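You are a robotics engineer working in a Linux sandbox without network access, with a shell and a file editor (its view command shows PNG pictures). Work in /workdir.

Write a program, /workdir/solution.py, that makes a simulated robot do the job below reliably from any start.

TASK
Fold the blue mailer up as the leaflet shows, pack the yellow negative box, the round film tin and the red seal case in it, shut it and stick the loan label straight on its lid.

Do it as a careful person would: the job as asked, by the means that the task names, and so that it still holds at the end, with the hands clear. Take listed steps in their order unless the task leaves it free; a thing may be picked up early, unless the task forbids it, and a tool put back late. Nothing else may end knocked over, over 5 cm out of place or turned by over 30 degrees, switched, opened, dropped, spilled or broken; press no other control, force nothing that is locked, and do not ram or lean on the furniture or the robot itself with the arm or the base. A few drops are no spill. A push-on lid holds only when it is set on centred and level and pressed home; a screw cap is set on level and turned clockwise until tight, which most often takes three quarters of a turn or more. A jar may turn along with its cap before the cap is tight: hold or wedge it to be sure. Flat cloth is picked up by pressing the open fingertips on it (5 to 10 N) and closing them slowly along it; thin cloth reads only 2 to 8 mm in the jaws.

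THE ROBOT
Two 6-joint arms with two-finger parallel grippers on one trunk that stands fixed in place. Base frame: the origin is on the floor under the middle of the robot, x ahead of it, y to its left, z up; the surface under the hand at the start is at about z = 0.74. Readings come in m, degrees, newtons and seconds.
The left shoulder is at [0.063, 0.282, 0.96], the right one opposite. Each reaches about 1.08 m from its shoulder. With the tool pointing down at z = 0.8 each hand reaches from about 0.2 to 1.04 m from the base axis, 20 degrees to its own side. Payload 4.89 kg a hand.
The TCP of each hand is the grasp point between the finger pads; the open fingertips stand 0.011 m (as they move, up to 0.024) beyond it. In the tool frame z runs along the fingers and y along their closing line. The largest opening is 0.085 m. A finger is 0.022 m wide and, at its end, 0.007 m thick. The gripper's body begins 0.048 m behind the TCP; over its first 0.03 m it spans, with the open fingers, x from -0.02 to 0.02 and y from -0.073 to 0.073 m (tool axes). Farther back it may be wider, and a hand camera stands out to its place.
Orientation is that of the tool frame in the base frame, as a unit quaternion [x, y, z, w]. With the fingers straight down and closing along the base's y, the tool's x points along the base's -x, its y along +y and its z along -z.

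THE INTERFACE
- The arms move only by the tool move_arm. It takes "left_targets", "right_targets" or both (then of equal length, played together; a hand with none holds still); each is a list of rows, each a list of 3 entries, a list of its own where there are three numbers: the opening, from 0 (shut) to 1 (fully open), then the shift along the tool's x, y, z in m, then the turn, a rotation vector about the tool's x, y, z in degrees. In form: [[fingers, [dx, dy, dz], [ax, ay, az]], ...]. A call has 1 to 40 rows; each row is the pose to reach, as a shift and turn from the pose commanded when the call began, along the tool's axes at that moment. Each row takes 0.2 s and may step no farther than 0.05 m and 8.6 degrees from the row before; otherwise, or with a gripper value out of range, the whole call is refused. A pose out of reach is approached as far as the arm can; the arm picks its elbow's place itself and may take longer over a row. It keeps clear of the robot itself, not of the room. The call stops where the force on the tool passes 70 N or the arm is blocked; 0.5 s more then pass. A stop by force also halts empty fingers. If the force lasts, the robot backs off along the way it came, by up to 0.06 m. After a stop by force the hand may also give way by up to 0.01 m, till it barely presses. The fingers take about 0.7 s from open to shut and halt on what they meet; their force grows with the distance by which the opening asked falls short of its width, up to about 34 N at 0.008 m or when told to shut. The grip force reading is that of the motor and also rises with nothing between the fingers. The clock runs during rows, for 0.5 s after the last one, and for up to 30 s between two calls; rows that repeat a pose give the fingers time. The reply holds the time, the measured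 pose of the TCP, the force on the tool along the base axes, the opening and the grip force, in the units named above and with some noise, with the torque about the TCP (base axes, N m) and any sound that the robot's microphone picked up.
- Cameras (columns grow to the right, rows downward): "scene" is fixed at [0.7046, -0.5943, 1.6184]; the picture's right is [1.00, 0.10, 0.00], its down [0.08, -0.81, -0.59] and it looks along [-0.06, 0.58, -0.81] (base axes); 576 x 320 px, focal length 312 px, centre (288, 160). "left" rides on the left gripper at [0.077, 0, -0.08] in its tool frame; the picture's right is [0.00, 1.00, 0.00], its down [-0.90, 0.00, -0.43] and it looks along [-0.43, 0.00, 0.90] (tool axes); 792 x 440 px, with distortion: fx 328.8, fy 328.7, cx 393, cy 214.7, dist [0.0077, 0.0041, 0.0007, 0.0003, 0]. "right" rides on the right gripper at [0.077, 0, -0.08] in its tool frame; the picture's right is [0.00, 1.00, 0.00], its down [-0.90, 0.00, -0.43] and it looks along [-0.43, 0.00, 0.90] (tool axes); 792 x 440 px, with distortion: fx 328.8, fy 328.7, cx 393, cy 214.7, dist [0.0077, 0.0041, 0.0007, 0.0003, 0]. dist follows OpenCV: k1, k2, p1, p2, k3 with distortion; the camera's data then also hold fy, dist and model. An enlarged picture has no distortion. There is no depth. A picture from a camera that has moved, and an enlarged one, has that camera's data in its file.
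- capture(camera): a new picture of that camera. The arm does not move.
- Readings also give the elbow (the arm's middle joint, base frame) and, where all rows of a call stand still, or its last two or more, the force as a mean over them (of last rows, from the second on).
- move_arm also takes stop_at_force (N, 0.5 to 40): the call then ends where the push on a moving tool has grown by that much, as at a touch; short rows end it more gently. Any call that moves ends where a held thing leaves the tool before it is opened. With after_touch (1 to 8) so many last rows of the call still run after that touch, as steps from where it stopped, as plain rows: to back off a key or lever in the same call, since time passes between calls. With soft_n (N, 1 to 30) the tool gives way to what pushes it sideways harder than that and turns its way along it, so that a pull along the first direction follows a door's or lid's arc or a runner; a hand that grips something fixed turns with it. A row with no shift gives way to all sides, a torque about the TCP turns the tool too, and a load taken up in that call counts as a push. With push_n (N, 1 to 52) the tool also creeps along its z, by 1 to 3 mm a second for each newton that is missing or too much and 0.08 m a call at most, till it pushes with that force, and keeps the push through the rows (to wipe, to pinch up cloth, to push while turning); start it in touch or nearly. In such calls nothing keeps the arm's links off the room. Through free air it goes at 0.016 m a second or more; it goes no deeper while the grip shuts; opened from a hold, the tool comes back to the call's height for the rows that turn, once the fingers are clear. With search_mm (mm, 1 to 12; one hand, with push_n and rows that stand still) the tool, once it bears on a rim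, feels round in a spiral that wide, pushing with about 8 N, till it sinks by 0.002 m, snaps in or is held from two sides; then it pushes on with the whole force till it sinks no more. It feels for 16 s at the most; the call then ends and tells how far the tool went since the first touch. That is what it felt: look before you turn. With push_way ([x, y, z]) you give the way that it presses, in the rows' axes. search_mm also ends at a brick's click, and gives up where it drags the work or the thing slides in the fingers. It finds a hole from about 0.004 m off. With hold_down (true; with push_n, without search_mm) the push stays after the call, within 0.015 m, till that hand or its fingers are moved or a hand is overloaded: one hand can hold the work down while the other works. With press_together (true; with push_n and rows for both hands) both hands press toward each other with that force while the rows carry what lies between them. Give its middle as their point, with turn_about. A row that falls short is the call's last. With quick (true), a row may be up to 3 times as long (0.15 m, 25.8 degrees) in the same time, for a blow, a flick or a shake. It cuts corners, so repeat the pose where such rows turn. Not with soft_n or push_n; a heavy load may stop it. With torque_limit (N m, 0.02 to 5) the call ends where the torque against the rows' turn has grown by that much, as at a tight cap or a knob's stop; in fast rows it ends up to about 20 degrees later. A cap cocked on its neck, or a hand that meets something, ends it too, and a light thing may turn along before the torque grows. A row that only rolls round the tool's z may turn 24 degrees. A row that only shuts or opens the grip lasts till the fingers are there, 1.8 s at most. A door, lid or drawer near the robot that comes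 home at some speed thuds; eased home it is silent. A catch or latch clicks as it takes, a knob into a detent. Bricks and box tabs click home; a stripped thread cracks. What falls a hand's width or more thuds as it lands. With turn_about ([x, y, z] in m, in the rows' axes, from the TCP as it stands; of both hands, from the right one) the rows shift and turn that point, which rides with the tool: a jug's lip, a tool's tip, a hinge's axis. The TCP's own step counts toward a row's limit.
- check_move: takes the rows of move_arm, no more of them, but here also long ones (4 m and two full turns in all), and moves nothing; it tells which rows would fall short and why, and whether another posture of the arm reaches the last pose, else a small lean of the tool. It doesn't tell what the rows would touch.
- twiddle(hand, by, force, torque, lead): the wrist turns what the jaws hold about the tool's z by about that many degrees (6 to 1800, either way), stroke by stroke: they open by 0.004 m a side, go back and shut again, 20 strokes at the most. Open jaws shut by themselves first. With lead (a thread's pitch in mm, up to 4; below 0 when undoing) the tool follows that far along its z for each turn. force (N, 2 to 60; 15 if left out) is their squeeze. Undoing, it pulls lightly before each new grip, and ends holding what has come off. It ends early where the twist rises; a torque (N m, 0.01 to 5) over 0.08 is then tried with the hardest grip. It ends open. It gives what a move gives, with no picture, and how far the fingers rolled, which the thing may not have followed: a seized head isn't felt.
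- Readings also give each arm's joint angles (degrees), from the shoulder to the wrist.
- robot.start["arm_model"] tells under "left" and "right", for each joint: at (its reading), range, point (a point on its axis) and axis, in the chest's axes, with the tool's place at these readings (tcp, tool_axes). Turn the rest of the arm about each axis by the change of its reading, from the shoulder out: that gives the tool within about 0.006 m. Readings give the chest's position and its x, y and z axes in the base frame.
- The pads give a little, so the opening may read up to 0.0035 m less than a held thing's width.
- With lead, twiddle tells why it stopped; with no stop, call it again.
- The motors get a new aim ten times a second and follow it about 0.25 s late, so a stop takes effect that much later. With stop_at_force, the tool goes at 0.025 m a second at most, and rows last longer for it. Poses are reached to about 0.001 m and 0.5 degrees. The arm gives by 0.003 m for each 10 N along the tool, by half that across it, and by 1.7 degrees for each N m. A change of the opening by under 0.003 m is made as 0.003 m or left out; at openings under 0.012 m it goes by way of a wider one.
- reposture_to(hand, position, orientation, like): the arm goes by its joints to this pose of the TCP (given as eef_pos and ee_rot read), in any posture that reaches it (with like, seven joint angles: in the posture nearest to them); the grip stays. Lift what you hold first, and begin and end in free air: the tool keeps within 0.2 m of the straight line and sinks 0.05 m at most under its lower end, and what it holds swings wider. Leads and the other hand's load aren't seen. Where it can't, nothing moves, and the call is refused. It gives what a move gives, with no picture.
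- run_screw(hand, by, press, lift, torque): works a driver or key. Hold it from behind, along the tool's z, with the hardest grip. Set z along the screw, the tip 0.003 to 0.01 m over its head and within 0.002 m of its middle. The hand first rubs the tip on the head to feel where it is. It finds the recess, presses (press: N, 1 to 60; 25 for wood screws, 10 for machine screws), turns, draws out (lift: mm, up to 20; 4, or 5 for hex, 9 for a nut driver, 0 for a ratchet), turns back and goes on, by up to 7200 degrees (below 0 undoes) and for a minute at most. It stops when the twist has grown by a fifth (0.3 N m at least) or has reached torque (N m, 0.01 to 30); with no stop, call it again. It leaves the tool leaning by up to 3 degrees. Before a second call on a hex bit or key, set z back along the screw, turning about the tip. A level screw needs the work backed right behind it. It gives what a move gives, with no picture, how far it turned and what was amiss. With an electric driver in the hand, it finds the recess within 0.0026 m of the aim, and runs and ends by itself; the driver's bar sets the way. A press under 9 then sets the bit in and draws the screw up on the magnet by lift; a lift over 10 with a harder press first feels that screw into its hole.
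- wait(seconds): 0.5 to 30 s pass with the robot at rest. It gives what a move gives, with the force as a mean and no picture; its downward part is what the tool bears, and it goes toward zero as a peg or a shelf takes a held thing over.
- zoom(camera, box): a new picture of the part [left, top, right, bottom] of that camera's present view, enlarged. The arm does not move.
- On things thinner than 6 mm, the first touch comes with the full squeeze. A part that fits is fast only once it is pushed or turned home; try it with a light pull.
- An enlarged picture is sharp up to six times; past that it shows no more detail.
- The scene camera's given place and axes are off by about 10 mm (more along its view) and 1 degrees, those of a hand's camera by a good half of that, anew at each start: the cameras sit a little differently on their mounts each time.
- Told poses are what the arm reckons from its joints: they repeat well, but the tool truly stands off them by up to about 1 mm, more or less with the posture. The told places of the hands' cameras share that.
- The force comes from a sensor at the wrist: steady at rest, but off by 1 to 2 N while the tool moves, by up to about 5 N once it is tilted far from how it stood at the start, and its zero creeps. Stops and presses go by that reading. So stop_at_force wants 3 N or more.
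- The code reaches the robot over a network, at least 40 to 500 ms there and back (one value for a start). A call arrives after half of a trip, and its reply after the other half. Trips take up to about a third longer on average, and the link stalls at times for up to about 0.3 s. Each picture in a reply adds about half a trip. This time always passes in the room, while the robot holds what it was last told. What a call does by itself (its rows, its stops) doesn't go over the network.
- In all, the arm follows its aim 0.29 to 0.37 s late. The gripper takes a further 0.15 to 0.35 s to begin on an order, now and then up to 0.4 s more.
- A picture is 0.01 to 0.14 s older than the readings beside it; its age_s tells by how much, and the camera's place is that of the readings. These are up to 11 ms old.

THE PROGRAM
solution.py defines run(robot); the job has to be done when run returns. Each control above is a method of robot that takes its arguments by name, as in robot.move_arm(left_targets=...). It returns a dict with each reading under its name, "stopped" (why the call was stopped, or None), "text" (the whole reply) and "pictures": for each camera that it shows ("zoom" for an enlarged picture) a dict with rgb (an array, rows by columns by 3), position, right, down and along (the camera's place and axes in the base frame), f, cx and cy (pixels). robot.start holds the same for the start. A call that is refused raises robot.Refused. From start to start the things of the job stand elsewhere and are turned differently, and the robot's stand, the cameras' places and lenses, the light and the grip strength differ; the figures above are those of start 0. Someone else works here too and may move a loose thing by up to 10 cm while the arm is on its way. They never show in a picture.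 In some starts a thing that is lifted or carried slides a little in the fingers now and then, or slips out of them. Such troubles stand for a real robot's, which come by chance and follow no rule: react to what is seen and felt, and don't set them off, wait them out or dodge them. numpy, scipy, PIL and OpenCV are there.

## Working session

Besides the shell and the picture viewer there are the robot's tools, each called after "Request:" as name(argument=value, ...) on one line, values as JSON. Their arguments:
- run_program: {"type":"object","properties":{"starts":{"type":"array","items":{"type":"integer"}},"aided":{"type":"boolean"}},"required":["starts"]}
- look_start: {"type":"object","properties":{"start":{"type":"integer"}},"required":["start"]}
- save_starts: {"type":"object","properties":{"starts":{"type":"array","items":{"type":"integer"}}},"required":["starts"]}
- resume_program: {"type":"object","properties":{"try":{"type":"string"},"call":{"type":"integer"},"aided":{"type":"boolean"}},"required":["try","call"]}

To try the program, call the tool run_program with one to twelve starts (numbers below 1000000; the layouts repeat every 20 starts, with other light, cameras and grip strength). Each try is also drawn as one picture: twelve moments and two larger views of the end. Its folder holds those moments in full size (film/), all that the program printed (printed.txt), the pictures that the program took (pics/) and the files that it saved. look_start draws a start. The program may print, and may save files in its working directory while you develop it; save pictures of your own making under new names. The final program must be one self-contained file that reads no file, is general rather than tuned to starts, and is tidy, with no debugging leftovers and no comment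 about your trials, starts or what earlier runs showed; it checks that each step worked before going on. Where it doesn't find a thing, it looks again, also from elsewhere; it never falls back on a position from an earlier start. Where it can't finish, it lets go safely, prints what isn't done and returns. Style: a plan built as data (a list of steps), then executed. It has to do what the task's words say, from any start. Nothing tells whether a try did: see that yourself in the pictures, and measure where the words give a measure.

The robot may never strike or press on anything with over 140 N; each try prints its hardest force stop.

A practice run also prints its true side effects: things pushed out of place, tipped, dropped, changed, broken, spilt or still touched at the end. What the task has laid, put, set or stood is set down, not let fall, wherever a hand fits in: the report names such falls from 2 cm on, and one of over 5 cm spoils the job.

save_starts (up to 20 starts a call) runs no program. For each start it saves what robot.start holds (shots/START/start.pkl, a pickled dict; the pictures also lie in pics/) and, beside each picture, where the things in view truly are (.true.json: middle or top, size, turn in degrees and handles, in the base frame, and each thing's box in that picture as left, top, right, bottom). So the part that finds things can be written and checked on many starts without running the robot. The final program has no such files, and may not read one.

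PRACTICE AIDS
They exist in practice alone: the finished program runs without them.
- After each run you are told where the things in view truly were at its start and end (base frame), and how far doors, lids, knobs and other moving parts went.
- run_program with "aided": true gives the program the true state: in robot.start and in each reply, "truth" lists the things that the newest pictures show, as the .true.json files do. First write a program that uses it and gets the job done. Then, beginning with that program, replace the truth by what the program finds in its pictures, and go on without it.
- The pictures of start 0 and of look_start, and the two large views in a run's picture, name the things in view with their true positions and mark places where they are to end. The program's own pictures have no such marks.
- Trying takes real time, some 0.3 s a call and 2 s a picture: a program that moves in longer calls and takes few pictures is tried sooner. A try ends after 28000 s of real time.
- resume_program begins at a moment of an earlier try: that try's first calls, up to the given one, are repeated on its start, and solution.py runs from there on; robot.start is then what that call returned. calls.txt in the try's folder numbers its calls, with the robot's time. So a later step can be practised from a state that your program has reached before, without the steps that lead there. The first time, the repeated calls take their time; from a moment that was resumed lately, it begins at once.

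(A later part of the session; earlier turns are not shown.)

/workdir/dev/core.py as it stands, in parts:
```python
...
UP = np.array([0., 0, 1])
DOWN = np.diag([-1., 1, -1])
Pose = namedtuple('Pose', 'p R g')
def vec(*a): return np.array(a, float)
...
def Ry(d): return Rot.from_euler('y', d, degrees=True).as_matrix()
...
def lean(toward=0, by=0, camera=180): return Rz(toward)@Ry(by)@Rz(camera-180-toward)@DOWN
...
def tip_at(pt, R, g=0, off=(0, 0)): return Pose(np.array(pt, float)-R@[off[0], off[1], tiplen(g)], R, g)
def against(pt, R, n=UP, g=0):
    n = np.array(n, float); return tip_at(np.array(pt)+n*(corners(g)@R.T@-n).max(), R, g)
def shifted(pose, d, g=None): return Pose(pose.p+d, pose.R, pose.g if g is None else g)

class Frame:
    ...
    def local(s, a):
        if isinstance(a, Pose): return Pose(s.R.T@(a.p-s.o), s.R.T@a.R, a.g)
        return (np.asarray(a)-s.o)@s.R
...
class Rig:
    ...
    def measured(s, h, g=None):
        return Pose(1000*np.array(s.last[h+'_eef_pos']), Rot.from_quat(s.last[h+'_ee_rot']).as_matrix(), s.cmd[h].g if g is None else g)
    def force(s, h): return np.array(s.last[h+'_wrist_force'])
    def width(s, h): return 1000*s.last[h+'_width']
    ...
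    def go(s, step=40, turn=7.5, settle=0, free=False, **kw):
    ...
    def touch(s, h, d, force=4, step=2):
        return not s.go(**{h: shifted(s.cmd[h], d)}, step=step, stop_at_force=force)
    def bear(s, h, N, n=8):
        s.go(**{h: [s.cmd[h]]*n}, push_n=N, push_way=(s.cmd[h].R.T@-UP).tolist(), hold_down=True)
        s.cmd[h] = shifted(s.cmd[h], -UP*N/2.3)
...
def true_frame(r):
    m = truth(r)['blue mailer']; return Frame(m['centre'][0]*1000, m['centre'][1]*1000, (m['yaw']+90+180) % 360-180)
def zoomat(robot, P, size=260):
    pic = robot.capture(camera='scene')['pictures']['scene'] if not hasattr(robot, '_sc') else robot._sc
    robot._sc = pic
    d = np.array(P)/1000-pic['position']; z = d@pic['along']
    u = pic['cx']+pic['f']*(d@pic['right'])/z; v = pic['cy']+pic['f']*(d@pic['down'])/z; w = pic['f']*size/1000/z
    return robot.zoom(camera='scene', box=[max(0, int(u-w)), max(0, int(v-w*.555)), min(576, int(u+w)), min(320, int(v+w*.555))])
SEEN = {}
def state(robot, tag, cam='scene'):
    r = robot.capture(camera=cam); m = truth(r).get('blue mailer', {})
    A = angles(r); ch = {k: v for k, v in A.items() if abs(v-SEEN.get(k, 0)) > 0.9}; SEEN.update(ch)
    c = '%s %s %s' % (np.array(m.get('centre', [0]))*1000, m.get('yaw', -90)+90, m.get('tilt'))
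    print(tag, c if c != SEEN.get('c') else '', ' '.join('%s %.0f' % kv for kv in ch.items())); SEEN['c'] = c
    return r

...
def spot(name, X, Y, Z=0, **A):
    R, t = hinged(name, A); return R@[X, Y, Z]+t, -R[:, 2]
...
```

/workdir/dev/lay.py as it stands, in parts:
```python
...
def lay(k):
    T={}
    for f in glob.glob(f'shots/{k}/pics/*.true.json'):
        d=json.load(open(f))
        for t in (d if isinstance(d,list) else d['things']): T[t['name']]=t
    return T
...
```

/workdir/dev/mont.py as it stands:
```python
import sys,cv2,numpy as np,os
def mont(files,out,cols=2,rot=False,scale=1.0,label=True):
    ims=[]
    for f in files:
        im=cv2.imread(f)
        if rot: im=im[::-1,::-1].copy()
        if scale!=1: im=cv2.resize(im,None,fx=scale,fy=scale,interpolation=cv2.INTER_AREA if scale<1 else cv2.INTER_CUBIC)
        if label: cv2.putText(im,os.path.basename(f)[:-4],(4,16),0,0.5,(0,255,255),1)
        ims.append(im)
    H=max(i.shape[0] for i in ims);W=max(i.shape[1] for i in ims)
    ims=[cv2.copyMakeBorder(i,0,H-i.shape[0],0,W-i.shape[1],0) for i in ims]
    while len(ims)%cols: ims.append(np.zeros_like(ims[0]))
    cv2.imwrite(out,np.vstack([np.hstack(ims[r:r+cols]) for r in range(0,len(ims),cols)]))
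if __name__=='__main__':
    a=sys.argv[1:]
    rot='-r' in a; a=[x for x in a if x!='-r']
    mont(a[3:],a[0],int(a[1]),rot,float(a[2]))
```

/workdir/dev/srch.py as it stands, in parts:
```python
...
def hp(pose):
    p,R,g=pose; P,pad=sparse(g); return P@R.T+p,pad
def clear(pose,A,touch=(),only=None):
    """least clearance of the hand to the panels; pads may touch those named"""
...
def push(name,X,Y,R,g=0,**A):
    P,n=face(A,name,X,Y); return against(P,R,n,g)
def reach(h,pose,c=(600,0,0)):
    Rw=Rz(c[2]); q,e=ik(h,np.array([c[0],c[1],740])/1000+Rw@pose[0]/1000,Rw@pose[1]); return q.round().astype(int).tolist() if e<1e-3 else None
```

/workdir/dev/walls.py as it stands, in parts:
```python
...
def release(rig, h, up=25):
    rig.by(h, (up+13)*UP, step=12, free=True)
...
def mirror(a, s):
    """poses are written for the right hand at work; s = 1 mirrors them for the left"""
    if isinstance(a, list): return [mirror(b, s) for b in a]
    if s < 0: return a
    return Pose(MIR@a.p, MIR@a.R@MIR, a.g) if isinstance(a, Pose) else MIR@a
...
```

```bash
cd /workdir; cat > /tmp/t.py <<'E'
import sys; sys.path.insert(0,'/workdir/dev')
from srch import *
A0=dict(back=88,lid=1,flap=26,front=88,Rwing=88,Lwing=88,Rfear=90,Lfear=90,Rbear=90,Lbear=90,Router=90,Rtop=90,Rinner=90,Louter=90,Ltop=90,Linner=90)
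best=[]
for tw in (0,20,40,60):
  for by in (15,22,30,40):
    for cam in (20,35,50,70,90):
        p=push('back',108,20,lean(tw,by,cam),**A0); c=clear(p,dict(A0,lid=-3),touch=('back','lid'),only=['lid','flap','Lwing','back'])
        if c[0]>3: best.append((round(float(c[0])),tw,by,cam,reach('left',p,(630,-50,0)),reach('left',p,(700,-50,0)) is not None))
best.sort(key=lambda b:-b[0]); print(*best,sep='\n')
for lid,f,c in ((0,60,50),(0,90,40),(25,100,32),(50,108,28),(70,110,26)):
  best=[]
  A=dict(A0,lid=lid,flap=f)
  for by in (0,10,20,30,40,50):
    for cam in (180,225,270):
      p=push('flap',244+c,-25,lean(190,by,cam),**A); k=clear(p,A,touch=('flap',),only=['lid','flap','front'])
      best.append((round(float(k[0])),k[1],by,cam,round(float(hp(p)[0][:,2].min()))))
  print(lid,f,[b for b in best if b[0]>1])
E
time python3 /tmp/t.py
```

```text
(16, 0, 40, 20, None, False)
(13, 20, 40, 20, [17, 75, 18, 60, 67, -150], False)
(11, 0, 40, 35, None, False)
(8, 20, 40, 35, [17, 75, 19, 60, 67, -135], False)
(7, 0, 40, 50, None, False)
(4, 0, 30, 20, [21, 74, 18, 63, 79, -141], False)
(4, 0, 40, 70, None, False)
(4, 0, 40, 90, None, False)
(4, 20, 40, 50, [17, 74, 20, 60, 67, -120], False)
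(4, 40, 40, 20, [15, 62, 47, 83, 58, -153], True)
0 60 [(39, 'flap', 0, 180, 217), (39, 'flap', 0, 225, 217), (36, 'flap', 0, 270, 214), (38, 'flap', 10, 180, 216), (38, 'flap', 10, 225, 216), (35, 'flap', 10, 270, 213), (37, 'flap', 20, 180, 216), (37, 'flap', 20, 225, 216), (34, 'flap', 20, 270, 214), (35, 'flap', 30, 180, 216), (35, 'flap', 30, 225, 216), (33, 'flap', 30, 270, 214), (33, 'flap', 40, 180, 215), (33, 'flap', 40, 225, 216), (31, 'flap', 40, 270, 215), (30, 'flap', 50, 180, 211), (31, 'flap', 50, 225, 216), (29, 'flap', 50, 270, 215)]
0 90 [(28, 'lid', 0, 180, 187), (26, 'lid', 0, 225, 187), (31, 'lid', 0, 270, 187), (28, 'lid', 10, 180, 188), (28, 'lid', 10, 225, 188), (32, 'lid', 10, 270, 187), (30, 'lid', 20, 180, 188), (30, 'lid', 20, 225, 188), (33, 'flap', 20, 270, 187), (32, 'lid', 30, 180, 188), (32, 'lid', 30, 225, 188), (30, 'flap', 30, 270, 187), (31, 'flap', 40, 180, 189), (31, 'flap', 40, 225, 189), (28, 'flap', 40, 270, 187), (28, 'flap', 50, 180, 186), (29, 'flap', 50, 225, 189), (25, 'flap', 50, 270, 188)]
25 100 [(18, 'lid', 0, 180, 163), (15, 'lid', 0, 225, 163), (18, 'lid', 0, 270, 160), (19, 'lid', 10, 180, 160), (15, 'lid', 10, 225, 160), (19, 'lid', 10, 270, 159), (20, 'lid', 20, 180, 158), (16, 'lid', 20, 225, 157), (21, 'lid', 20, 270, 158), (19, 'lid', 30, 180, 155), (17, 'lid', 30, 225, 154), (22, 'lid', 30, 270, 156), (20, 'lid', 40, 180, 154), (19, 'lid', 40, 225, 154), (24, 'lid', 40, 270, 156), (21, 'lid', 50, 180, 152), (22, 'lid', 50, 225, 154), (26, 'lid', 50, 270, 156)]
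50 108 [(9, 'lid', 0, 180, 124), (7, 'lid', 0, 225, 124), (7, 'lid', 0, 270, 122), (12, 'lid', 10, 180, 122), (8, 'lid', 10, 225, 122), (10, 'lid', 10, 270, 121), (14, 'lid', 20, 180, 120), (10, 'lid', 20, 225, 119), (11, 'lid', 20, 270, 119), (15, 'lid', 30, 180, 118), (11, 'lid', 30, 225, 117), (14, 'lid', 30, 270, 118), (15, 'lid', 40, 180, 116), (11, 'lid', 40, 225, 115), (15, 'lid', 40, 270, 117), (15, 'lid', 50, 180, 111), (12, 'lid', 50, 225, 113), (17, 'lid', 50, 270, 116)]
70 110 [(5, 'lid', 10, 180, 82), (4, 'lid', 10, 225, 82), (4, 'lid', 10, 270, 83), (8, 'lid', 20, 180, 81), (6, 'lid', 20, 225, 81), (6, 'lid', 20, 270, 82), (10, 'lid', 30, 180, 79), (7, 'lid', 30, 225, 79), (8, 'lid', 30, 270, 81), (12, 'lid', 40, 180, 78), (8, 'lid', 40, 225, 78), (10, 'lid', 40, 270, 80), (11, 'front', 50, 180, 74), (9, 'lid', 50, 225, 76), (11, 'lid', 50, 270, 79)]
real	0m4.258s
user	0m4.057s
sys	0m0.214s
```

```bash
cd /workdir; cat > dev/lid.py <<'E'
def wing(robot, rig, B, s, floor=3):
    h, o = ('right', 'left') if s < 0 else ('left', 'right'); M = lambda a: B(mirror(a, s))
    p = mirror(against((-25, 35, floor), lean(130, 15, 180)), s)
    rig.go(**{o: B(shifted(p, (-30, 0, 130))), h: M(tip_at((0, -230, 200), DOWN))})
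    rig.go(**{o: B([shifted(p, 70*UP), shifted(p, 6*UP)])}, free=True); rig.touch(o, -14*UP); rig.bear(o, 25)
    W = dict(back=88, lid=1)
    P = lambda w, tw: push('Rwing', 195, -97.3-42, lean(tw, 30, 180), Rwing=w, **W)
    rig.go(**{h: M([shifted(P(-25, 300), (0, -50, 0)), P(-25, 300)])}, free=True)
    for K in (((0, 300), (15, 300), (30, 300)), ((45, 295), (60, 285)), ((75, 270), (90, 250)), ((105, 230), (120, 215)), ((135, 205), (150, 195)), ((165, 190),), ((178, 190),)):
        rig.go(**{h: M([P(*k) for k in K])}, step=10); print(K[-1][0], B.R.T@rig.force(h), end=' '); state(robot, '', h)
    rig.go(**{h: M([P(150, 195), P(120, 215), P(90, 250), P(65, 270), tip_at((0, -230, 200), DOWN)])}, step=20)
    release(rig, o, 80); state(robot, 'wing', h)
def tuck(robot, rig, B, A):
    p = against((20, 107, 66), lean(90, 30, 90))
    rig.go(left=B([shifted(p, (-30, 60, 80)), shifted(p, (0, 20, 20)), shifted(p, 7*UP)]), free=True); rig.touch('left', -14*UP); print(B.local(rig.measured('left')).p-p.p); rig.bear('left', 35)
    Y = 30; f0 = A['flap']; l0 = A['lid']
    def edge(f, l): return against(spot('flap', 300, Y, 1.5, back=88, lid=l, flap=f)[0]+1.5*UP, lean(200, 0, 180))
    rig.go(right=B([shifted(edge(f0, l0), (-40, -100, 40)), shifted(edge(f0, l0), 20*UP), shifted(edge(f0, l0), 5*UP)]), free=True)
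    def say(t): print(t, B.R.T@rig.force('right'), end=' '); state(robot, '', 'right')
    for fs in ((f0+8, f0+16), (50, 60), (70, 80)):
        rig.go(right=B([edge(f, l0) for f in fs]), step=6); say(fs[-1])
    P = lambda l, f, c, by: push('flap', 244+c, Y, lean(200, by, 180), back=88, lid=l, flap=f)
    for k in ((l0, 92, 45, 5), (5, 102, 35, 10), (15, 110, 30, 15), (30, 114, 28, 20), (45, 116, 28, 25), (57, 118, 28, 30), (66, 118, 26, 30), (73, 118, 24, 30)):
        rig.go(right=B(P(*k)), step=8, settle=1); say(k)
    rig.by('right', B.R@vec(-22, 0, 2), step=6); say('off')
    rig.by('right', 70*UP); say('up')
    rig.go(right=B([push('lid', 228, Y-30, DOWN, back=88, lid=l) for l in (45, 60, 70, 80, 85)]), step=10); say('85')
    for l in (89, 92, 95):
        rig.go(right=B(push('lid', 228, Y-30, DOWN, back=88, lid=l)), step=4, settle=1); print('click' in rig.last['text'], end=''); say(l)
    rig.by('right', 70*UP, step=10); say('up'); release(rig, 'left', 60); robot.wait(seconds=5); say('end')
E
cat dev/core.py dev/walls.py dev/lid.py - > solution.py <<'E'
def run(robot):
    rig = Rig(robot)
    rig.go(left=rig.cmd['left']._replace(g=0), right=rig.cmd['right']._replace(g=0))
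    B = true_frame(state(robot, 'box'))
    wing(robot, rig, B, -1)
    wing(robot, rig, B, 1)
    rig.go(right=B(tip_at((-60, -260, 200), DOWN)))
    r = state(robot, 'wings'); B = true_frame(r); zoomat(robot, B.o+[0, 0, 100], 230)
    tuck(robot, rig, B, SEEN)
    rig.go(left=B(tip_at((-60, 260, 160), DOWN, 1.)), right=B(tip_at((-60, -260, 160), DOWN, 1.)))
    B = true_frame(state(robot, 'end')); zoomat(robot, B.o+[0, 0, 80], 230)
E
```

```text
(no output)
```

Request:
resume_program(try="026_start6", call=374, aided=true)

```text
start 6: the program ran to its end; ended at 557 s after 96 calls; force stops 1, the hardest at 77 N; side effects: none; picture: runs/027_start6/film.png
truly, at the start (base frame, m): blue mailer middle [0.654, -0.052, 0.741], turned -94.0 degrees; yellow negative box middle [0.72, 0.295, 0.753], turned -90.0 degrees; blue mailer inside top [0.658, -0.052, 0.743], turned -94.0 degrees; round film tin middle [0.639, 0.295, 0.753], turned -90.0 degrees; red seal case middle [0.558, 0.295, 0.753], turned -90.0 degrees; loan label middle [0.679, -0.428, 0.815], turned -93.0 degrees; blue mailer right outer wall middle [0.645, -0.191, 0.741], turned to 0.0 degrees (shut 90.0, open 0.0); blue mailer right wall top middle [0.642, -0.226, 0.741], turned to 0.0 degrees (shut 90.0, open 0.0); blue mailer right back ear middle [0.737, -0.19, 0.741], turned to 0.0 degrees (shut 90.0, open 0.0); blue mailer right inner wall middle [0.64, -0.26, 0.741], turned to 0.0 degrees (shut 90.0, open 0.0); blue mailer right front ear middle [0.554, -0.178, 0.741], turned to -0.0 degrees (shut 90.0, open 0.0); pine loan tray middle [0.64, 0.295, 0.745], turned -90.0 degrees; blue mailer back wall middle [0.747, -0.058, 0.741], turned to 0.0 degrees (shut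 90.0, open 0.0); blue mailer front wall middle [0.561, -0.046, 0.741], turned to 0.0 degrees (shut 90.0, open 0.0); blue mailer right lid wing middle [0.831, -0.184, 0.741], turned to 0.0 degrees (shut 90.0, open 0.0); blue mailer lid middle [0.838, -0.064, 0.741], turned to 0.0 degrees (shut 90.0, open 0.0)
truly, at the end (base frame, m): blue mailer middle [0.754, -0.244, 0.814], turned -136.0 degrees; yellow negative box middle [0.72, 0.295, 0.753], turned -90.0 degrees; blue mailer inside top [0.752, -0.242, 0.818], turned -136.0 degrees; round film tin middle [0.639, 0.295, 0.753], turned -90.0 degrees; red seal case middle [0.558, 0.295, 0.753], turned -90.0 degrees; loan label middle [0.679, -0.428, 0.815], turned -93.0 degrees; blue mailer right lid wing middle [0.582, -0.24, 0.825], turned to -0.9 degrees (shut 90.0, open 0.0); blue mailer right back ear middle [0.654, -0.292, 0.841], turned to 89.6 degrees (shut 90.0, open 0.0); blue mailer right wall top middle [0.635, -0.273, 0.802], turned to 86.2 degrees (shut 90.0, open 0.0); blue mailer right outer wall middle [0.654, -0.297, 0.808], turned to 89.6 degrees (shut 90.0, open 0.0); blue mailer right inner wall middle [0.659, -0.292, 0.808], turned to 93.1 degrees (shut 90.0, open 0.0); pine loan tray middle [0.64, 0.295, 0.745], turned -90.0 degrees; blue mailer back wall middle [0.724, -0.213, 0.868], turned to 91.1 degrees (shut 90.0, open 0.0); label feeder middle [0.716, -0.43, 0.777], turned -93.0 degrees; blue mailer lid middle [0.669, -0.157, 0.825], turned to 24.8 degrees (shut 90.0, open 0.0); blue mailer front wall middle [0.741, -0.23, 0.748], turned to 89.8 degrees (shut 90.0, open 0.0)
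truly, parts that move: blue mailer right outer wall turns from 90 (shut) to 0 (open) degrees: 0 at the start, 0 to 90.5 on the way, 89.6 at the end; blue mailer right wall top turns from 90 (shut) to 0 (open) degrees: 0 at the start, 0 to 87.6 on the way, 86.2 at the end; blue mailer right back ear turns from 90 (shut) to 0 (open) degrees: 0 at the start, 0 to 90.2 on the way, 89.6 at the end; blue mailer right inner wall turns from 90 (shut) to 0 (open) degrees: 0 at the start, 0 to 140.5 on the way, 93.1 at the end; blue mailer right front ear turns from 90 (shut) to 0 (open) degrees: -0 at the start, -0 to 90.2 on the way, 89.5 at the end; blue mailer back wall turns from 90 (shut) to 0 (open) degrees: 0 at the start, 0 to 91.2 on the way, 91.1 at the end; blue mailer front wall turns from 90 (shut) to 0 (open) degrees: 0 at the start, 0 to 89.8 on the way, 89.8 at the end; blue mailer right lid wing turns from 90 (shut) to 0 (open) degrees: 0 at the start, -0.9 to 15.9 on the way, -0.9 at the end
box [630. -53. 741.] -2.0 0 Lfear 90 Linner 88 Louter 90 Ltop 91 Rfear 90 Router 90 Rtop 79
30 [-0.8 -0.   0.2]   back 91 front 89 Lbear 90 lid 8 Rinner 100 Rwing 7
60 [ 1.8 -0.7  0.4]  [630. -53. 742.] -2.0 0 lid 19 Rwing 15
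90 [ 7.8 -7.8  3.7]  [629. -53. 742.] -3.0 0 lid 28 Rinner 96 Rtop 85
120 [ 7.  -6.9  5.4]  [629. -53. 741.] -3.0 0 lid 31 Rwing 6 Rtop 84 flap -12
150 [  0.7 -42.5  26.2]  [635. -46. 748.] -1.0 3 lid 35
165 [ -3.5 -47.2  33.9]  [639. -43. 751.] 1.0 5 back 84 lid 43 Rwing 5 flap -17
178 [ -3.  -38.6  27.3]  [640. -42. 755.] 2.0 7 lid 42
wing [629. -48. 741.] -6.0 0 back 91 lid 18 Rwing 6 flap 0
30 [ 0.7  0.5 -0.9]  [628. -49. 744.] -5.0 1 Lwing 2 lid 19 Rbear 90 Rinner 94 Rtop 87
60 [ 2.9  2.  -0.9]   Lwing 17 lid 24
90 [ 6.4 15.5  2.2]  [627. -51. 746.] -5.0 2 Linner 86 Lwing 43 Ltop 94 lid 26
120 [ 8.8 29.7 11.4]  [626. -64. 747.] -6.0 3 Lwing 49
150 [-5.9 49.5 44.5]  [628. -68. 757.] -7.0 8 back 90 Lwing 51 lid 25
!! stopped in row 2 (left hand): the force on the tool passed its limit at 77 N (the readings are from after the stop); the commanded pose is now the measured one []
165 [ 4.5  5.2 -1.8]  [629. -70. 758.] -8.0 9 Lwing 53
178 [-9.3 34.9 39.9]  [634. -73. 767.] -11.0 14 back 84 Linner 88 Lwing 82 Ltop 91
   sync right [  0.5 -10.7  18.6]
wing [628. -92. 744.] -7.0 2 back 90 Lwing 42 lid 16 flap 12
wings [627. -92. 741.] -7.0 0 
   sync left [-0.8  1.5 -0.7]
[-0.8  1.7 -7.6]
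27.5 [0.3 0.2 0.9]  [ 632. -118.  741.] -11.0 0 Linner 89 lid 22
60 [-1.   0.1  2.9]  [ 638. -120.  741.] -12.0 0 Lwing 41 lid 23 flap 44
80 [-1.5  0.1  2.9]  [ 642. -121.  741.] -13.0 0 Lwing 39 lid 24 flap 62
(15.9, 92, 45, 5) [-0.9  0.3  2.9]  [ 653. -124.  741.] -15.0 0 Lwing 36 lid 25 flap 67
(5, 102, 35, 10) [-0.9 -0.3  2.1]  [ 681. -129.  741.] -19.0 0 Lwing 34 flap 60
(15, 110, 30, 15) [ 1.7 -0.6  2. ]  [ 681. -130.  742.] -19.0 1 Linner 88 Lwing 29 Ltop 93 lid 30
(30, 114, 28, 20) [2.4 1.  2.2]  [ 681. -129.  746.] -19.0 4 back 91 Lwing 20 lid 35 flap 61
(45, 116, 28, 25) [2.2 1.3 2. ]  [ 680. -131.  750.] -19.0 8 Lwing 10 lid 42 flap 62
(57, 118, 28, 30) [2.3 1.  2.6]  [ 680. -133.  753.] -19.0 11 Lwing 3 lid 50
(66, 118, 26, 30) [ 2.3 -0.   0.6]  [ 754. -244.  814.] -46.0 101 Lwing 18 lid 25 Rwing -1 flap 22
(73, 118, 24, 30) [2.4 0.1 0.7]   
off [ 2.8 -0.2  0.1]   
up [2.8 0.2 0. ]   
85 [ 0.4 -0.1  0. ]   
False89 [ 0.3 -0.3  0. ]   
False92 [-0.5 -0.1  0.1]   
False95 [ 0.4  0.3 -0.2]   
up [ 0.  -0.1 -0.5]   
end [ 0.  -0.3 -0.4]   
end
```

```bash
cd /workdir
python3 - <<'E'
s=open('dev/lid.py').read()
i=s.index("    p = mirror(against((-25, 35"); j=s.index("    P = lambda w, tw")
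s=s[:i]+'''    W = dict(back=89, lid=0)
    P, _ = spot('flap', 276, 35, 1.5, flap=20, **W); R = lean(180, 19, 90)@Ry(-20)
    p = tip_at(P, R); op = lambda d: Pose(p.p-R[:, 2]*d, R, .6)
    rig.go(**{o: M([shifted(op(80), (0, 80, 0)), op(70), op(0)]), h: M(tip_at((0, -230, 200), DOWN))}, free=True)
    rig.go(**{o: M(p)}, settle=4); print('pinch', rig.width(o), rig.force(o), R[:, 2]); rig.bear(o, 20); state(robot, 'held', o)
'''+s[j:]
s=s.replace("print(K[-1][0], B.R.T@rig.force(h), end=' '); state(robot, '', h)","print(K[-1][0], B.R.T@rig.force(h), end=' '); state(robot, '', h); assert np.linalg.norm(rig.force(h)) < 30")
s=s.replace("    release(rig, o, 80); state(robot, 'wing', h)","    rig.go(**{o: M(p)}); rig.go(**{o: M(op(0))}, settle=3); rig.go(**{o: M([op(70), shifted(op(80), (0, 120, 0), 0)])}); state(robot, 'wing', h)")
s=s.replace("    def say(t): print(t, B.R.T@rig.force('right'), end=' '); state(robot, '', 'right')","    def say(t): print(t, B.R.T@rig.force('right'), end=' '); state(robot, '', 'right'); assert np.linalg.norm(rig.force('right')) < 30")
open('dev/lid.py','w').write(s)
E
cat dev/core.py dev/walls.py dev/lid.py - > solution.py <<'E'
def run(robot):
    rig = Rig(robot)
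    rig.go(left=rig.cmd['left']._replace(g=0), right=rig.cmd['right']._replace(g=0))
    B = true_frame(state(robot, 'box'))
    rig.go(left=B(tip_at((0, 230, 280), DOWN)))
    wing(robot, rig, B, -1)
    B = true_frame(state(robot, 'box', 'right')); rig.go(right=B(tip_at((0, -230, 280), DOWN)))
    wing(robot, rig, B, 1)
    rig.go(right=B(tip_at((-60, -260, 280), DOWN)))
    r = state(robot, 'wings'); B = true_frame(r); zoomat(robot, B.o+[0, 0, 100], 230)
E
```

```text
(no output)
```

Request:
resume_program(try="026_start6", call=374, aided=true)

```text
start 6: the program ran to its end; ended at 517 s after 57 calls; force stops 0; side effects: none; picture: runs/028_start6/film.png
truly, at the start (base frame, m): blue mailer middle [0.654, -0.052, 0.741], turned -94.0 degrees; yellow negative box middle [0.72, 0.295, 0.753], turned -90.0 degrees; blue mailer inside top [0.658, -0.052, 0.743], turned -94.0 degrees; round film tin middle [0.639, 0.295, 0.753], turned -90.0 degrees; red seal case middle [0.558, 0.295, 0.753], turned -90.0 degrees; loan label middle [0.679, -0.428, 0.815], turned -93.0 degrees; blue mailer right outer wall middle [0.645, -0.191, 0.741], turned to 0.0 degrees (shut 90.0, open 0.0); blue mailer right wall top middle [0.642, -0.226, 0.741], turned to 0.0 degrees (shut 90.0, open 0.0); blue mailer right back ear middle [0.737, -0.19, 0.741], turned to 0.0 degrees (shut 90.0, open 0.0); blue mailer right inner wall middle [0.64, -0.26, 0.741], turned to 0.0 degrees (shut 90.0, open 0.0); blue mailer right front ear middle [0.554, -0.178, 0.741], turned to -0.0 degrees (shut 90.0, open 0.0); pine loan tray middle [0.64, 0.295, 0.745], turned -90.0 degrees; blue mailer back wall middle [0.747, -0.058, 0.741], turned to 0.0 degrees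 (shut 90.0, open 0.0); blue mailer front wall middle [0.561, -0.046, 0.741], turned to 0.0 degrees (shut 90.0, open 0.0); blue mailer right lid wing middle [0.831, -0.184, 0.741], turned to 0.0 degrees (shut 90.0, open 0.0); blue mailer lid middle [0.838, -0.064, 0.741], turned to 0.0 degrees (shut 90.0, open 0.0)
truly, at the end (base frame, m): blue mailer middle [0.629, -0.053, 0.741], turned -92.0 degrees; yellow negative box middle [0.72, 0.295, 0.753], turned -90.0 degrees; blue mailer inside top [0.633, -0.053, 0.743], turned -92.0 degrees; round film tin middle [0.639, 0.295, 0.753], turned -90.0 degrees; red seal case middle [0.558, 0.295, 0.753], turned -90.0 degrees; loan label middle [0.679, -0.428, 0.815], turned -93.0 degrees; blue mailer left lid wing middle [0.671, 0.042, 0.866], turned to 90.5 degrees (shut 90.0, open 0.0); blue mailer left wall top middle [0.632, 0.052, 0.804], turned to 91.0 degrees (shut 90.0, open 0.0); blue mailer left outer wall middle [0.632, 0.055, 0.773], turned to 89.6 degrees (shut 90.0, open 0.0); blue mailer left inner wall middle [0.632, 0.048, 0.773], turned to 88.3 degrees (shut 90.0, open 0.0); blue mailer left back ear middle [0.666, 0.051, 0.771], turned to 89.5 degrees (shut 90.0, open 0.0); blue mailer tuck flap middle [0.683, -0.055, 0.95], turned to 23.3 degrees (shut 90.0, open 0.0); pine loan tray middle [0.64, 0.295, 0.745], turned -90.0 degrees; blue mailer lid middle [0.691, -0.055, 0.864], turned to -2.1 degrees (shut 90.0, open 0.0); blue mailer right lid wing middle [0.665, -0.151, 0.866], turned to 89.7 degrees (shut 90.0, open 0.0); blue mailer right wall top middle [0.625, -0.158, 0.805], turned to 79.0 degrees (shut 90.0, open 0.0)
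truly, parts that move: blue mailer right outer wall turns from 90 (shut) to 0 (open) degrees: 0 at the start, 0 to 89.7 on the way, 89.7 at the end; blue mailer right wall top turns from 90 (shut) to 0 (open) degrees: 0 at the start, 0 to 79 on the way, 79 at the end; blue mailer right back ear turns from 90 (shut) to 0 (open) degrees: 0 at the start, 0 to 89.6 on the way, 89.6 at the end; blue mailer right inner wall turns from 90 (shut) to 0 (open) degrees: 0 at the start, 0 to 100.2 on the way, 100.2 at the end; blue mailer right front ear turns from 90 (shut) to 0 (open) degrees: -0 at the start, -0 to 89.6 on the way, 89.6 at the end; blue mailer back wall turns from 90 (shut) to 0 (open) degrees: 0 at the start, 0 to 90.6 on the way, 90.5 at the end; blue mailer front wall turns from 90 (shut) to 0 (open) degrees: 0 at the start, 0 to 89.4 on the way, 89.4 at the end; blue mailer right lid wing turns from 90 (shut) to 0 (open) degrees: 0 at the start, 0 to 172 on the way, 89.7 at the end
box [630. -53. 741.] -2.0 0 Lbear 90 Linner 88 Louter 90 Ltop 91 Rinner 100 Router 90 Rtop 79
pinch 3.2 [ 0.2 -0.3 -0.3] [ 0.3 -0.3 -0.9]
held [630. -53. 743.] -2.0 1 back 89 Lfear 90 lid -1 flap 26
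30 [ 0.4  0.7 -0.2]  [629. -53. 742.] -2.0 0 lid -4 Rbear 90 Rfear 90 Rwing 30
60 [ 0.2 -0.2 -0.7]   Rwing 58
90 [ 0.2 -0.4  0. ]   back 90 Rwing 89 flap 28
120 [ 1.2 -1.8  0.4]   front 89 Rwing 114
150 [ 1.4 -1.5 -0.1]   lid -5 Rwing 145
165 [ 1.4 -1.  -0.3]   Rwing 160
178 [-1.2 -2.1  0.7]   Rwing 172 flap 29
wing [629. -53. 741.] -2.0 0 lid -2 Rwing 90 flap 23
box  
   sync left [-1.6 -0.3 -1.5]
pinch 2.8 [ 0.7 -0.1  1.3] [ 0.3 -0.3 -0.9]
held [629. -53. 742.] -2.0 0 lid -4 flap 26
30 [ 3.3  0.2 -0.6]   Lwing 29
60 [ 1.8  1.1 -2.2]   Lwing 59
90 [ 1.7  2.  -2.5]   Lwing 90
120 [-0.1  0.9 -2.9]   Lwing 118
150 [-0.2  1.1 -2.5]   Lwing 148
165 [-0.9  0.1 -3. ]   Lwing 162
178 [-3.2  1.9 -2.9]  [629. -53. 744.] -2.0 2 Lwing 172 lid -2
wing [629. -53. 741.] -2.0 0 Lwing 90 flap 23
wings
```

```bash
cd /workdir
cat dev/core.py dev/walls.py dev/lid.py - > solution.py <<'E'
def run(robot):
    rig = Rig(robot)
    r = state(robot, 'wings'); B = true_frame(r)
    tuck(robot, rig, B, dict(flap=23, lid=-2))
    rig.go(left=B(tip_at((-60, 260, 160), DOWN, 1.)), right=B(tip_at((-60, -260, 160), DOWN, 1.)))
    B = true_frame(state(robot, 'end')); zoomat(robot, B.o+[0, 0, 80], 230)
E
```

```text
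(no output)
```

Request:
resume_program(try="028_start6", call=431, aided=true)

```text
start 6: the program ran to its end; ended at 574 s after 48 calls; force stops 0; side effects: none; picture: runs/029_start6/film.png
truly, at the start (base frame, m): blue mailer middle [0.654, -0.052, 0.741], turned -94.0 degrees; yellow negative box middle [0.72, 0.295, 0.753], turned -90.0 degrees; blue mailer inside top [0.658, -0.052, 0.743], turned -94.0 degrees; round film tin middle [0.639, 0.295, 0.753], turned -90.0 degrees; red seal case middle [0.558, 0.295, 0.753], turned -90.0 degrees; loan label middle [0.679, -0.428, 0.815], turned -93.0 degrees; blue mailer right outer wall middle [0.645, -0.191, 0.741], turned to 0.0 degrees (shut 90.0, open 0.0); blue mailer right wall top middle [0.642, -0.226, 0.741], turned to 0.0 degrees (shut 90.0, open 0.0); blue mailer right back ear middle [0.737, -0.19, 0.741], turned to 0.0 degrees (shut 90.0, open 0.0); blue mailer right inner wall middle [0.64, -0.26, 0.741], turned to 0.0 degrees (shut 90.0, open 0.0); blue mailer right front ear middle [0.554, -0.178, 0.741], turned to -0.0 degrees (shut 90.0, open 0.0); pine loan tray middle [0.64, 0.295, 0.745], turned -90.0 degrees; blue mailer back wall middle [0.747, -0.058, 0.741], turned to 0.0 degrees (shut 90.0, open 0.0); blue mailer front wall middle [0.561, -0.046, 0.741], turned to 0.0 degrees (shut 90.0, open 0.0); blue mailer right lid wing middle [0.831, -0.184, 0.741], turned to 0.0 degrees (shut 90.0, open 0.0); blue mailer lid middle [0.838, -0.064, 0.741], turned to 0.0 degrees (shut 90.0, open 0.0)
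truly, at the end (base frame, m): blue mailer middle [0.629, -0.055, 0.741], turned -92.0 degrees; yellow negative box middle [0.72, 0.295, 0.753], turned -90.0 degrees; blue mailer inside top [0.633, -0.055, 0.743], turned -92.0 degrees; round film tin middle [0.639, 0.295, 0.753], turned -90.0 degrees; red seal case middle [0.558, 0.295, 0.753], turned -90.0 degrees; loan label middle [0.679, -0.428, 0.815], turned -93.0 degrees; blue mailer right lid wing middle [0.661, -0.153, 0.864], turned to 89.7 degrees (shut 90.0, open 0.0); blue mailer right wall top middle [0.625, -0.16, 0.805], turned to 79.0 degrees (shut 90.0, open 0.0); blue mailer left lid wing middle [0.667, 0.041, 0.864], turned to 90.5 degrees (shut 90.0, open 0.0); pine loan tray middle [0.64, 0.295, 0.745], turned -90.0 degrees; blue mailer left wall top middle [0.632, 0.05, 0.804], turned to 90.9 degrees (shut 90.0, open 0.0); blue mailer right outer wall middle [0.625, -0.163, 0.773], turned to 89.7 degrees (shut 90.0, open 0.0); blue mailer left outer wall middle [0.632, 0.054, 0.773], turned to 89.6 degrees (shut 90.0, open 0.0); blue mailer right inner wall middle [0.625, -0.156, 0.775], turned to 100.3 degrees (shut 90.0, open 0.0); blue mailer left inner wall middle [0.632, 0.047, 0.773], turned to 88.4 degrees (shut 90.0, open 0.0); blue mailer right back ear middle [0.659, -0.161, 0.772], turned to 89.6 degrees (shut 90.0, open 0.0)
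truly, parts that move: blue mailer right outer wall turns from 90 (shut) to 0 (open) degrees: 0 at the start, 0 to 89.7 on the way, 89.7 at the end; blue mailer right wall top turns from 90 (shut) to 0 (open) degrees: 0 at the start, 0 to 79 on the way, 79 at the end; blue mailer right back ear turns from 90 (shut) to 0 (open) degrees: 0 at the start, 0 to 89.6 on the way, 89.6 at the end; blue mailer right inner wall turns from 90 (shut) to 0 (open) degrees: 0 at the start, 0 to 100.3 on the way, 100.3 at the end; blue mailer right front ear turns from 90 (shut) to 0 (open) degrees: -0 at the start, -0 to 89.6 on the way, 89.6 at the end; blue mailer back wall turns from 90 (shut) to 0 (open) degrees: 0 at the start, 0 to 90.6 on the way, 90.3 at the end; blue mailer front wall turns from 90 (shut) to 0 (open) degrees: 0 at the start, 0 to 89.5 on the way, 89.5 at the end; blue mailer right lid wing turns from 90 (shut) to 0 (open) degrees: 0 at the start, 0 to 172 on the way, 89.7 at the end
wings [629. -53. 741.] -2.0 0 Lbear 90 Linner 88 Lwing 90 Louter 90 Ltop 91 lid -2 Rwing 90 Rtop 79 flap 23
[ 0.1 -0.2 -5.8]
39 [ 0.5 -0.4  1.9]  [629. -53. 742.] -2.0 0 back 90 front 89 Lfear 90 flap 36
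60 [-0.4 -0.3  2.5]   flap 57
80 [-0.8 -0.4  3.4]   flap 77
(-2, 92, 45, 5) [-1.1 -1.   3.8]   back 89 lid -6 flap 93
(5, 102, 35, 10) [-0.6  0.2  3. ]  [629. -53. 741.] -2.0 0 lid -4 flap 103
(15, 110, 30, 15) [-0.2 -0.5  4.2]  [629. -53. 742.] -2.0 0 lid 3 flap 105
(30, 114, 28, 20) [ 0.7 -0.9  3.8]   lid 16 flap 107
(45, 116, 28, 25) [ 1.1 -0.3  2.5]   back 91 lid 24 flap 112
(57, 118, 28, 30) [ 2.5 -0.   0. ]   lid 2 flap 64
(66, 118, 26, 30) [ 2.2 -0.3  0. ]   
(73, 118, 24, 30) [ 2.2 -0.2  0.3]   
off [ 2.3 -0.5 -0.1]   
up [ 1.8 -0.4 -0.4]   
85 [-0.4 -0.4  1.9]   lid 0 flap 87
False89 [-1.2 -1.   2.3]   flap 95
False92 [-1.  -0.7  2.8]   lid 2 flap 102
False95 [-0.9  0.4  3.3]  [629. -54. 741.] -2.0 0 flap 107
up [ 0.1 -0.1 -0.4]  [629. -54. 742.] -2.0 0 flap 64
   sync left [-0.7 -2.1 -1.7]
end [ 0.1 -0.1 -0.3]  [629. -55. 741.] -2.0 0 
end  Rfear 90 Rinner 100 Router 90
```

```bash
cd /workdir
cat >> dev/lid.py <<'E'
def shut(robot, rig, B):
    p = tip_at((10, 114, 68), lean(90, 18, 90))
    rig.go(left=B([shifted(p, (-30, 60, 80)), shifted(p, (0, 20, 20)), shifted(p, 7*UP)]), free=True); rig.touch('left', -14*UP); print(B.local(rig.measured('left')).p-p.p); rig.bear('left', 25)
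    Y = 0
    def say(t): print(t, B.R.T@rig.force('right'), 'click' in rig.last['text'], end=' '); state(robot, '', 'right'); assert np.linalg.norm(rig.force('right')) < 30
    def straddle(l, f, c, w=37):
        A, _ = spot('flap', 244+c, Y, back=89, lid=l, flap=f); P, n = spot('lid', 244, Y, back=89, lid=l)
        by = max(-10, l-91+math.degrees(math.asin(min(1, (P-A)@n/w)))); R = lean(180, by, 270)
        return tip_at(A, R, w/85, (0, -w/2*np.sign(R[0, 1])))
    def pressing(l, by, w):
        R = lean(180, by, 270); return tip_at(spot('lid', 212, Y, back=89, lid=l)[0], R, w/85, (0, w/2*np.sign(R[0, 1])))
    rig.go(right=B([shifted(straddle(0, 60, 32), (0, -100, 50)), shifted(straddle(0, 60, 32), (0, 0, 20)), straddle(0, 60, 32)]), free=True)
    for k in ((0, 95, 31), (5, 108, 30), (18, 110, 30), (30, 110, 30), (45, 110, 30), (58, 112, 29), (66, 112, 28), (72, 112, 26)):
        rig.go(right=B(straddle(*k)), step=8, settle=1); say(k)
    for k in ((73, 22, 45), (75, 10, 55), (80, 0, 60), (86, -5, 60), (90, -5, 60), (92, -5, 60), (94, -5, 60)):
        rig.go(right=B(pressing(*k)), step=5, settle=1); say(k)
    rig.by('right', 70*UP, step=10); say('up'); release(rig, 'left', 60); robot.wait(seconds=10); say('end')
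E
cat dev/core.py dev/walls.py dev/lid.py - > solution.py <<'E'
def run(robot):
    rig = Rig(robot)
    rig.go(left=rig.cmd['left']._replace(g=0), right=shifted(rig.cmd['right'], 100*UP))
    r = state(robot, 'wings'); B = true_frame(r)
    shut(robot, rig, B)
    rig.go(left=B(tip_at((-60, 260, 160), DOWN, 1.)), right=B(tip_at((-60, -260, 160), DOWN, 1.)))
    B = true_frame(state(robot, 'end')); zoomat(robot, B.o+[0, 0, 60], 180)
E
```

```text
(no output)
```

Request:
resume_program(try="029_start6", call=479, aided=true)

```text
start 6: the program ran to its end; ended at 631 s after 45 calls; force stops 0; side effects: none; picture: runs/030_start6/film.png
truly, at the start (base frame, m): blue mailer middle [0.654, -0.052, 0.741], turned -94.0 degrees; yellow negative box middle [0.72, 0.295, 0.753], turned -90.0 degrees; blue mailer inside top [0.658, -0.052, 0.743], turned -94.0 degrees; round film tin middle [0.639, 0.295, 0.753], turned -90.0 degrees; red seal case middle [0.558, 0.295, 0.753], turned -90.0 degrees; loan label middle [0.679, -0.428, 0.815], turned -93.0 degrees; blue mailer right outer wall middle [0.645, -0.191, 0.741], turned to 0.0 degrees (shut 90.0, open 0.0); blue mailer right wall top middle [0.642, -0.226, 0.741], turned to 0.0 degrees (shut 90.0, open 0.0); blue mailer right back ear middle [0.737, -0.19, 0.741], turned to 0.0 degrees (shut 90.0, open 0.0); blue mailer right inner wall middle [0.64, -0.26, 0.741], turned to 0.0 degrees (shut 90.0, open 0.0); blue mailer right front ear middle [0.554, -0.178, 0.741], turned to -0.0 degrees (shut 90.0, open 0.0); pine loan tray middle [0.64, 0.295, 0.745], turned -90.0 degrees; blue mailer back wall middle [0.747, -0.058, 0.741], turned to 0.0 degrees (shut 90.0, open 0.0); blue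 mailer front wall middle [0.561, -0.046, 0.741], turned to 0.0 degrees (shut 90.0, open 0.0); blue mailer right lid wing middle [0.831, -0.184, 0.741], turned to 0.0 degrees (shut 90.0, open 0.0); blue mailer lid middle [0.838, -0.064, 0.741], turned to 0.0 degrees (shut 90.0, open 0.0)
truly, at the end (base frame, m): blue mailer middle [0.629, -0.055, 0.741], turned -92.0 degrees; yellow negative box middle [0.72, 0.295, 0.753], turned -90.0 degrees; blue mailer inside top [0.633, -0.055, 0.743], turned -92.0 degrees; round film tin middle [0.639, 0.295, 0.753], turned -90.0 degrees; red seal case middle [0.558, 0.295, 0.753], turned -90.0 degrees; loan label middle [0.679, -0.428, 0.815], turned -93.0 degrees; blue mailer right wall top middle [0.626, -0.16, 0.805], turned to 78.9 degrees (shut 90.0, open 0.0); blue mailer left wall top middle [0.632, 0.05, 0.804], turned to 90.9 degrees (shut 90.0, open 0.0); pine loan tray middle [0.64, 0.295, 0.745], turned -90.0 degrees; blue mailer right front ear middle [0.591, -0.159, 0.772], turned to 89.6 degrees (shut 90.0, open 0.0); blue mailer right outer wall middle [0.626, -0.163, 0.773], turned to 89.7 degrees (shut 90.0, open 0.0); blue mailer left outer wall middle [0.633, 0.054, 0.773], turned to 89.6 degrees (shut 90.0, open 0.0); blue mailer right inner wall middle [0.626, -0.156, 0.775], turned to 100.3 degrees (shut 90.0, open 0.0); blue mailer right lid wing middle [0.626, -0.152, 0.779], turned to 89.7 degrees (shut 90.0, open 0.0); blue mailer left inner wall middle [0.632, 0.046, 0.773], turned to 88.4 degrees (shut 90.0, open 0.0); blue mailer left lid wing middle [0.632, 0.042, 0.779], turned to 90.5 degrees (shut 90.0, open 0.0)
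truly, parts that move: blue mailer right outer wall turns from 90 (shut) to 0 (open) degrees: 0 at the start, 0 to 89.7 on the way, 89.7 at the end; blue mailer right wall top turns from 90 (shut) to 0 (open) degrees: 0 at the start, 0 to 79 on the way, 78.9 at the end; blue mailer right back ear turns from 90 (shut) to 0 (open) degrees: 0 at the start, 0 to 0 on the way, 0 at the end; blue mailer right inner wall turns from 90 (shut) to 0 (open) degrees: 0 at the start, 0 to 100.3 on the way, 100.3 at the end; blue mailer right front ear turns from 90 (shut) to 0 (open) degrees: -0 at the start, -0 to 89.6 on the way, 89.6 at the end; blue mailer back wall turns from 90 (shut) to 0 (open) degrees: 0 at the start, 0 to 91.2 on the way, 91.1 at the end; blue mailer front wall turns from 90 (shut) to 0 (open) degrees: 0 at the start, 0 to 89.5 on the way, 89.2 at the end; blue mailer right lid wing turns from 90 (shut) to 0 (open) degrees: 0 at the start, 0 to 89.7 on the way, 89.7 at the end
wings [629. -55. 741.] -2.0 0 Linner 88 Lwing 90 Louter 90 Ltop 91 Rfear 90 Rwing 90 Router 90 Rtop 79 flap 64
[ 0.1 -0.4 -4.7]
(0, 95, 31) [-1.1 -0.2  4.1] False  [629. -55. 742.] -2.0 0 back 90 front 90 lid 2 flap 89
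(5, 108, 30) [-1.4 -1.8  5.6] False   lid 7 flap 103
(18, 110, 30) [-1.6 -0.1  5.6] False  [629. -55. 741.] -2.0 0 lid 20 flap 108
(30, 110, 30) [-2.4 -1.5  5.2] False   lid 31 flap 110
(45, 110, 30) [ 0.2 -0.4  3. ] False   back 91 lid 40 flap 111
(58, 112, 29) [0.1 0.1 3.9] False   Lfear 90 lid 53 flap 112
(66, 112, 28) [-0.2 -0.8  4.2] False   lid 61 flap 111
(72, 112, 26) [-1.  -1.2  4.5] False   lid 68 flap 109
(73, 22, 45) [ 5.6 -0.8  2. ] False   flap 103
(75, 10, 55) [3.2 0.6 2. ] False   lid 71
(80, 0, 60) [ 1.4 -0.7  2.1] False   lid 77 flap 100
(86, -5, 60) [-1.   0.8  2.2] False   lid 83 flap 96
(90, -5, 60) [-0.3 -0.   2.2] False   lid 87 flap 92
(92, -5, 60) [0.4 0.1 2.9] False   lid 90 flap 90
(94, -5, 60) [-0.1 -0.3  4. ] False   lid 91 flap 88
up [ 0.3 -0.2 -1. ] False  [629. -55. 742.] -2.0 0 
end [ 0.5 -0.5 -1. ] False  [629. -55. 741.] -2.0 0 
end  Rinner 100
```

```bash
cd /workdir
P=runs/030_start6/pics; python3 dev/mont.py view/a.png 2 1 $(ls $P/*zoom.png | tail -1) $(ls $P/*right.png | tail -1) $(ls $P/*scene.png | tail -1) shots/6/pics/000_right.png; python3 - <<'E'
import sys; sys.path.insert(0,'dev')
from lay import *
for k in range(20):
    T=lay(k); 
    if 'label feeder' in T and 'loan label' in T:
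        f,l=T['label feeder'],T['loan label']; print(k,f['centre'],f['size'],f['yaw'],l['centre'],l['yaw'],l.get('handles'))
    else: print(k,[T[n]['centre']+[T[n]['yaw']] for n in T if 'label' in n])
E
```

```text
0 [[0.66, -0.345, 0.815, -94.0]]
1 [0.775, -0.293, 0.777] [0.12, 0.118, 0.075] -84.0 [0.739, -0.297, 0.815] -84.0 None
2 [[0.625, -0.392, 0.815, -126.0]]
3 [[0.574, -0.287, 0.815, -91.0]]
4 [[0.579, -0.391, 0.815, -71.0]]
5 [0.774, -0.331, 0.777] [0.12, 0.118, 0.075] -88.0 [0.737, -0.332, 0.815] -88.0 None
6 [[0.679, -0.428, 0.815, -93.0]]
7 [0.691, -0.426, 0.777] [0.12, 0.118, 0.075] -78.0 [0.655, -0.434, 0.815] -78.0 None
8 [[0.619, -0.337, 0.815, -83.0]]
9 [[0.582, -0.382, 0.815, -94.0]]
10 [[0.73, -0.295, 0.815, -63.0]]
11 [[0.592, -0.265, 0.815, -97.0]]
12 [[0.564, -0.357, 0.815, -93.0]]
13 [[0.704, -0.366, 0.815, -89.0]]
14 [0.592, -0.463, 0.777] [0.12, 0.118, 0.075] -84.0 [0.555, -0.467, 0.815] -84.0 None
15 [[0.536, -0.405, 0.815, -94.0]]
16 [[0.72, -0.472, 0.815, -103.0]]
17 [[0.711, -0.365, 0.815, -76.0]]
18 [[0.574, -0.291, 0.815, -65.0]]
19 [0.71, -0.233, 0.777] [0.12, 0.118, 0.075] -74.0 [0.674, -0.244, 0.815] -74.0 None
```

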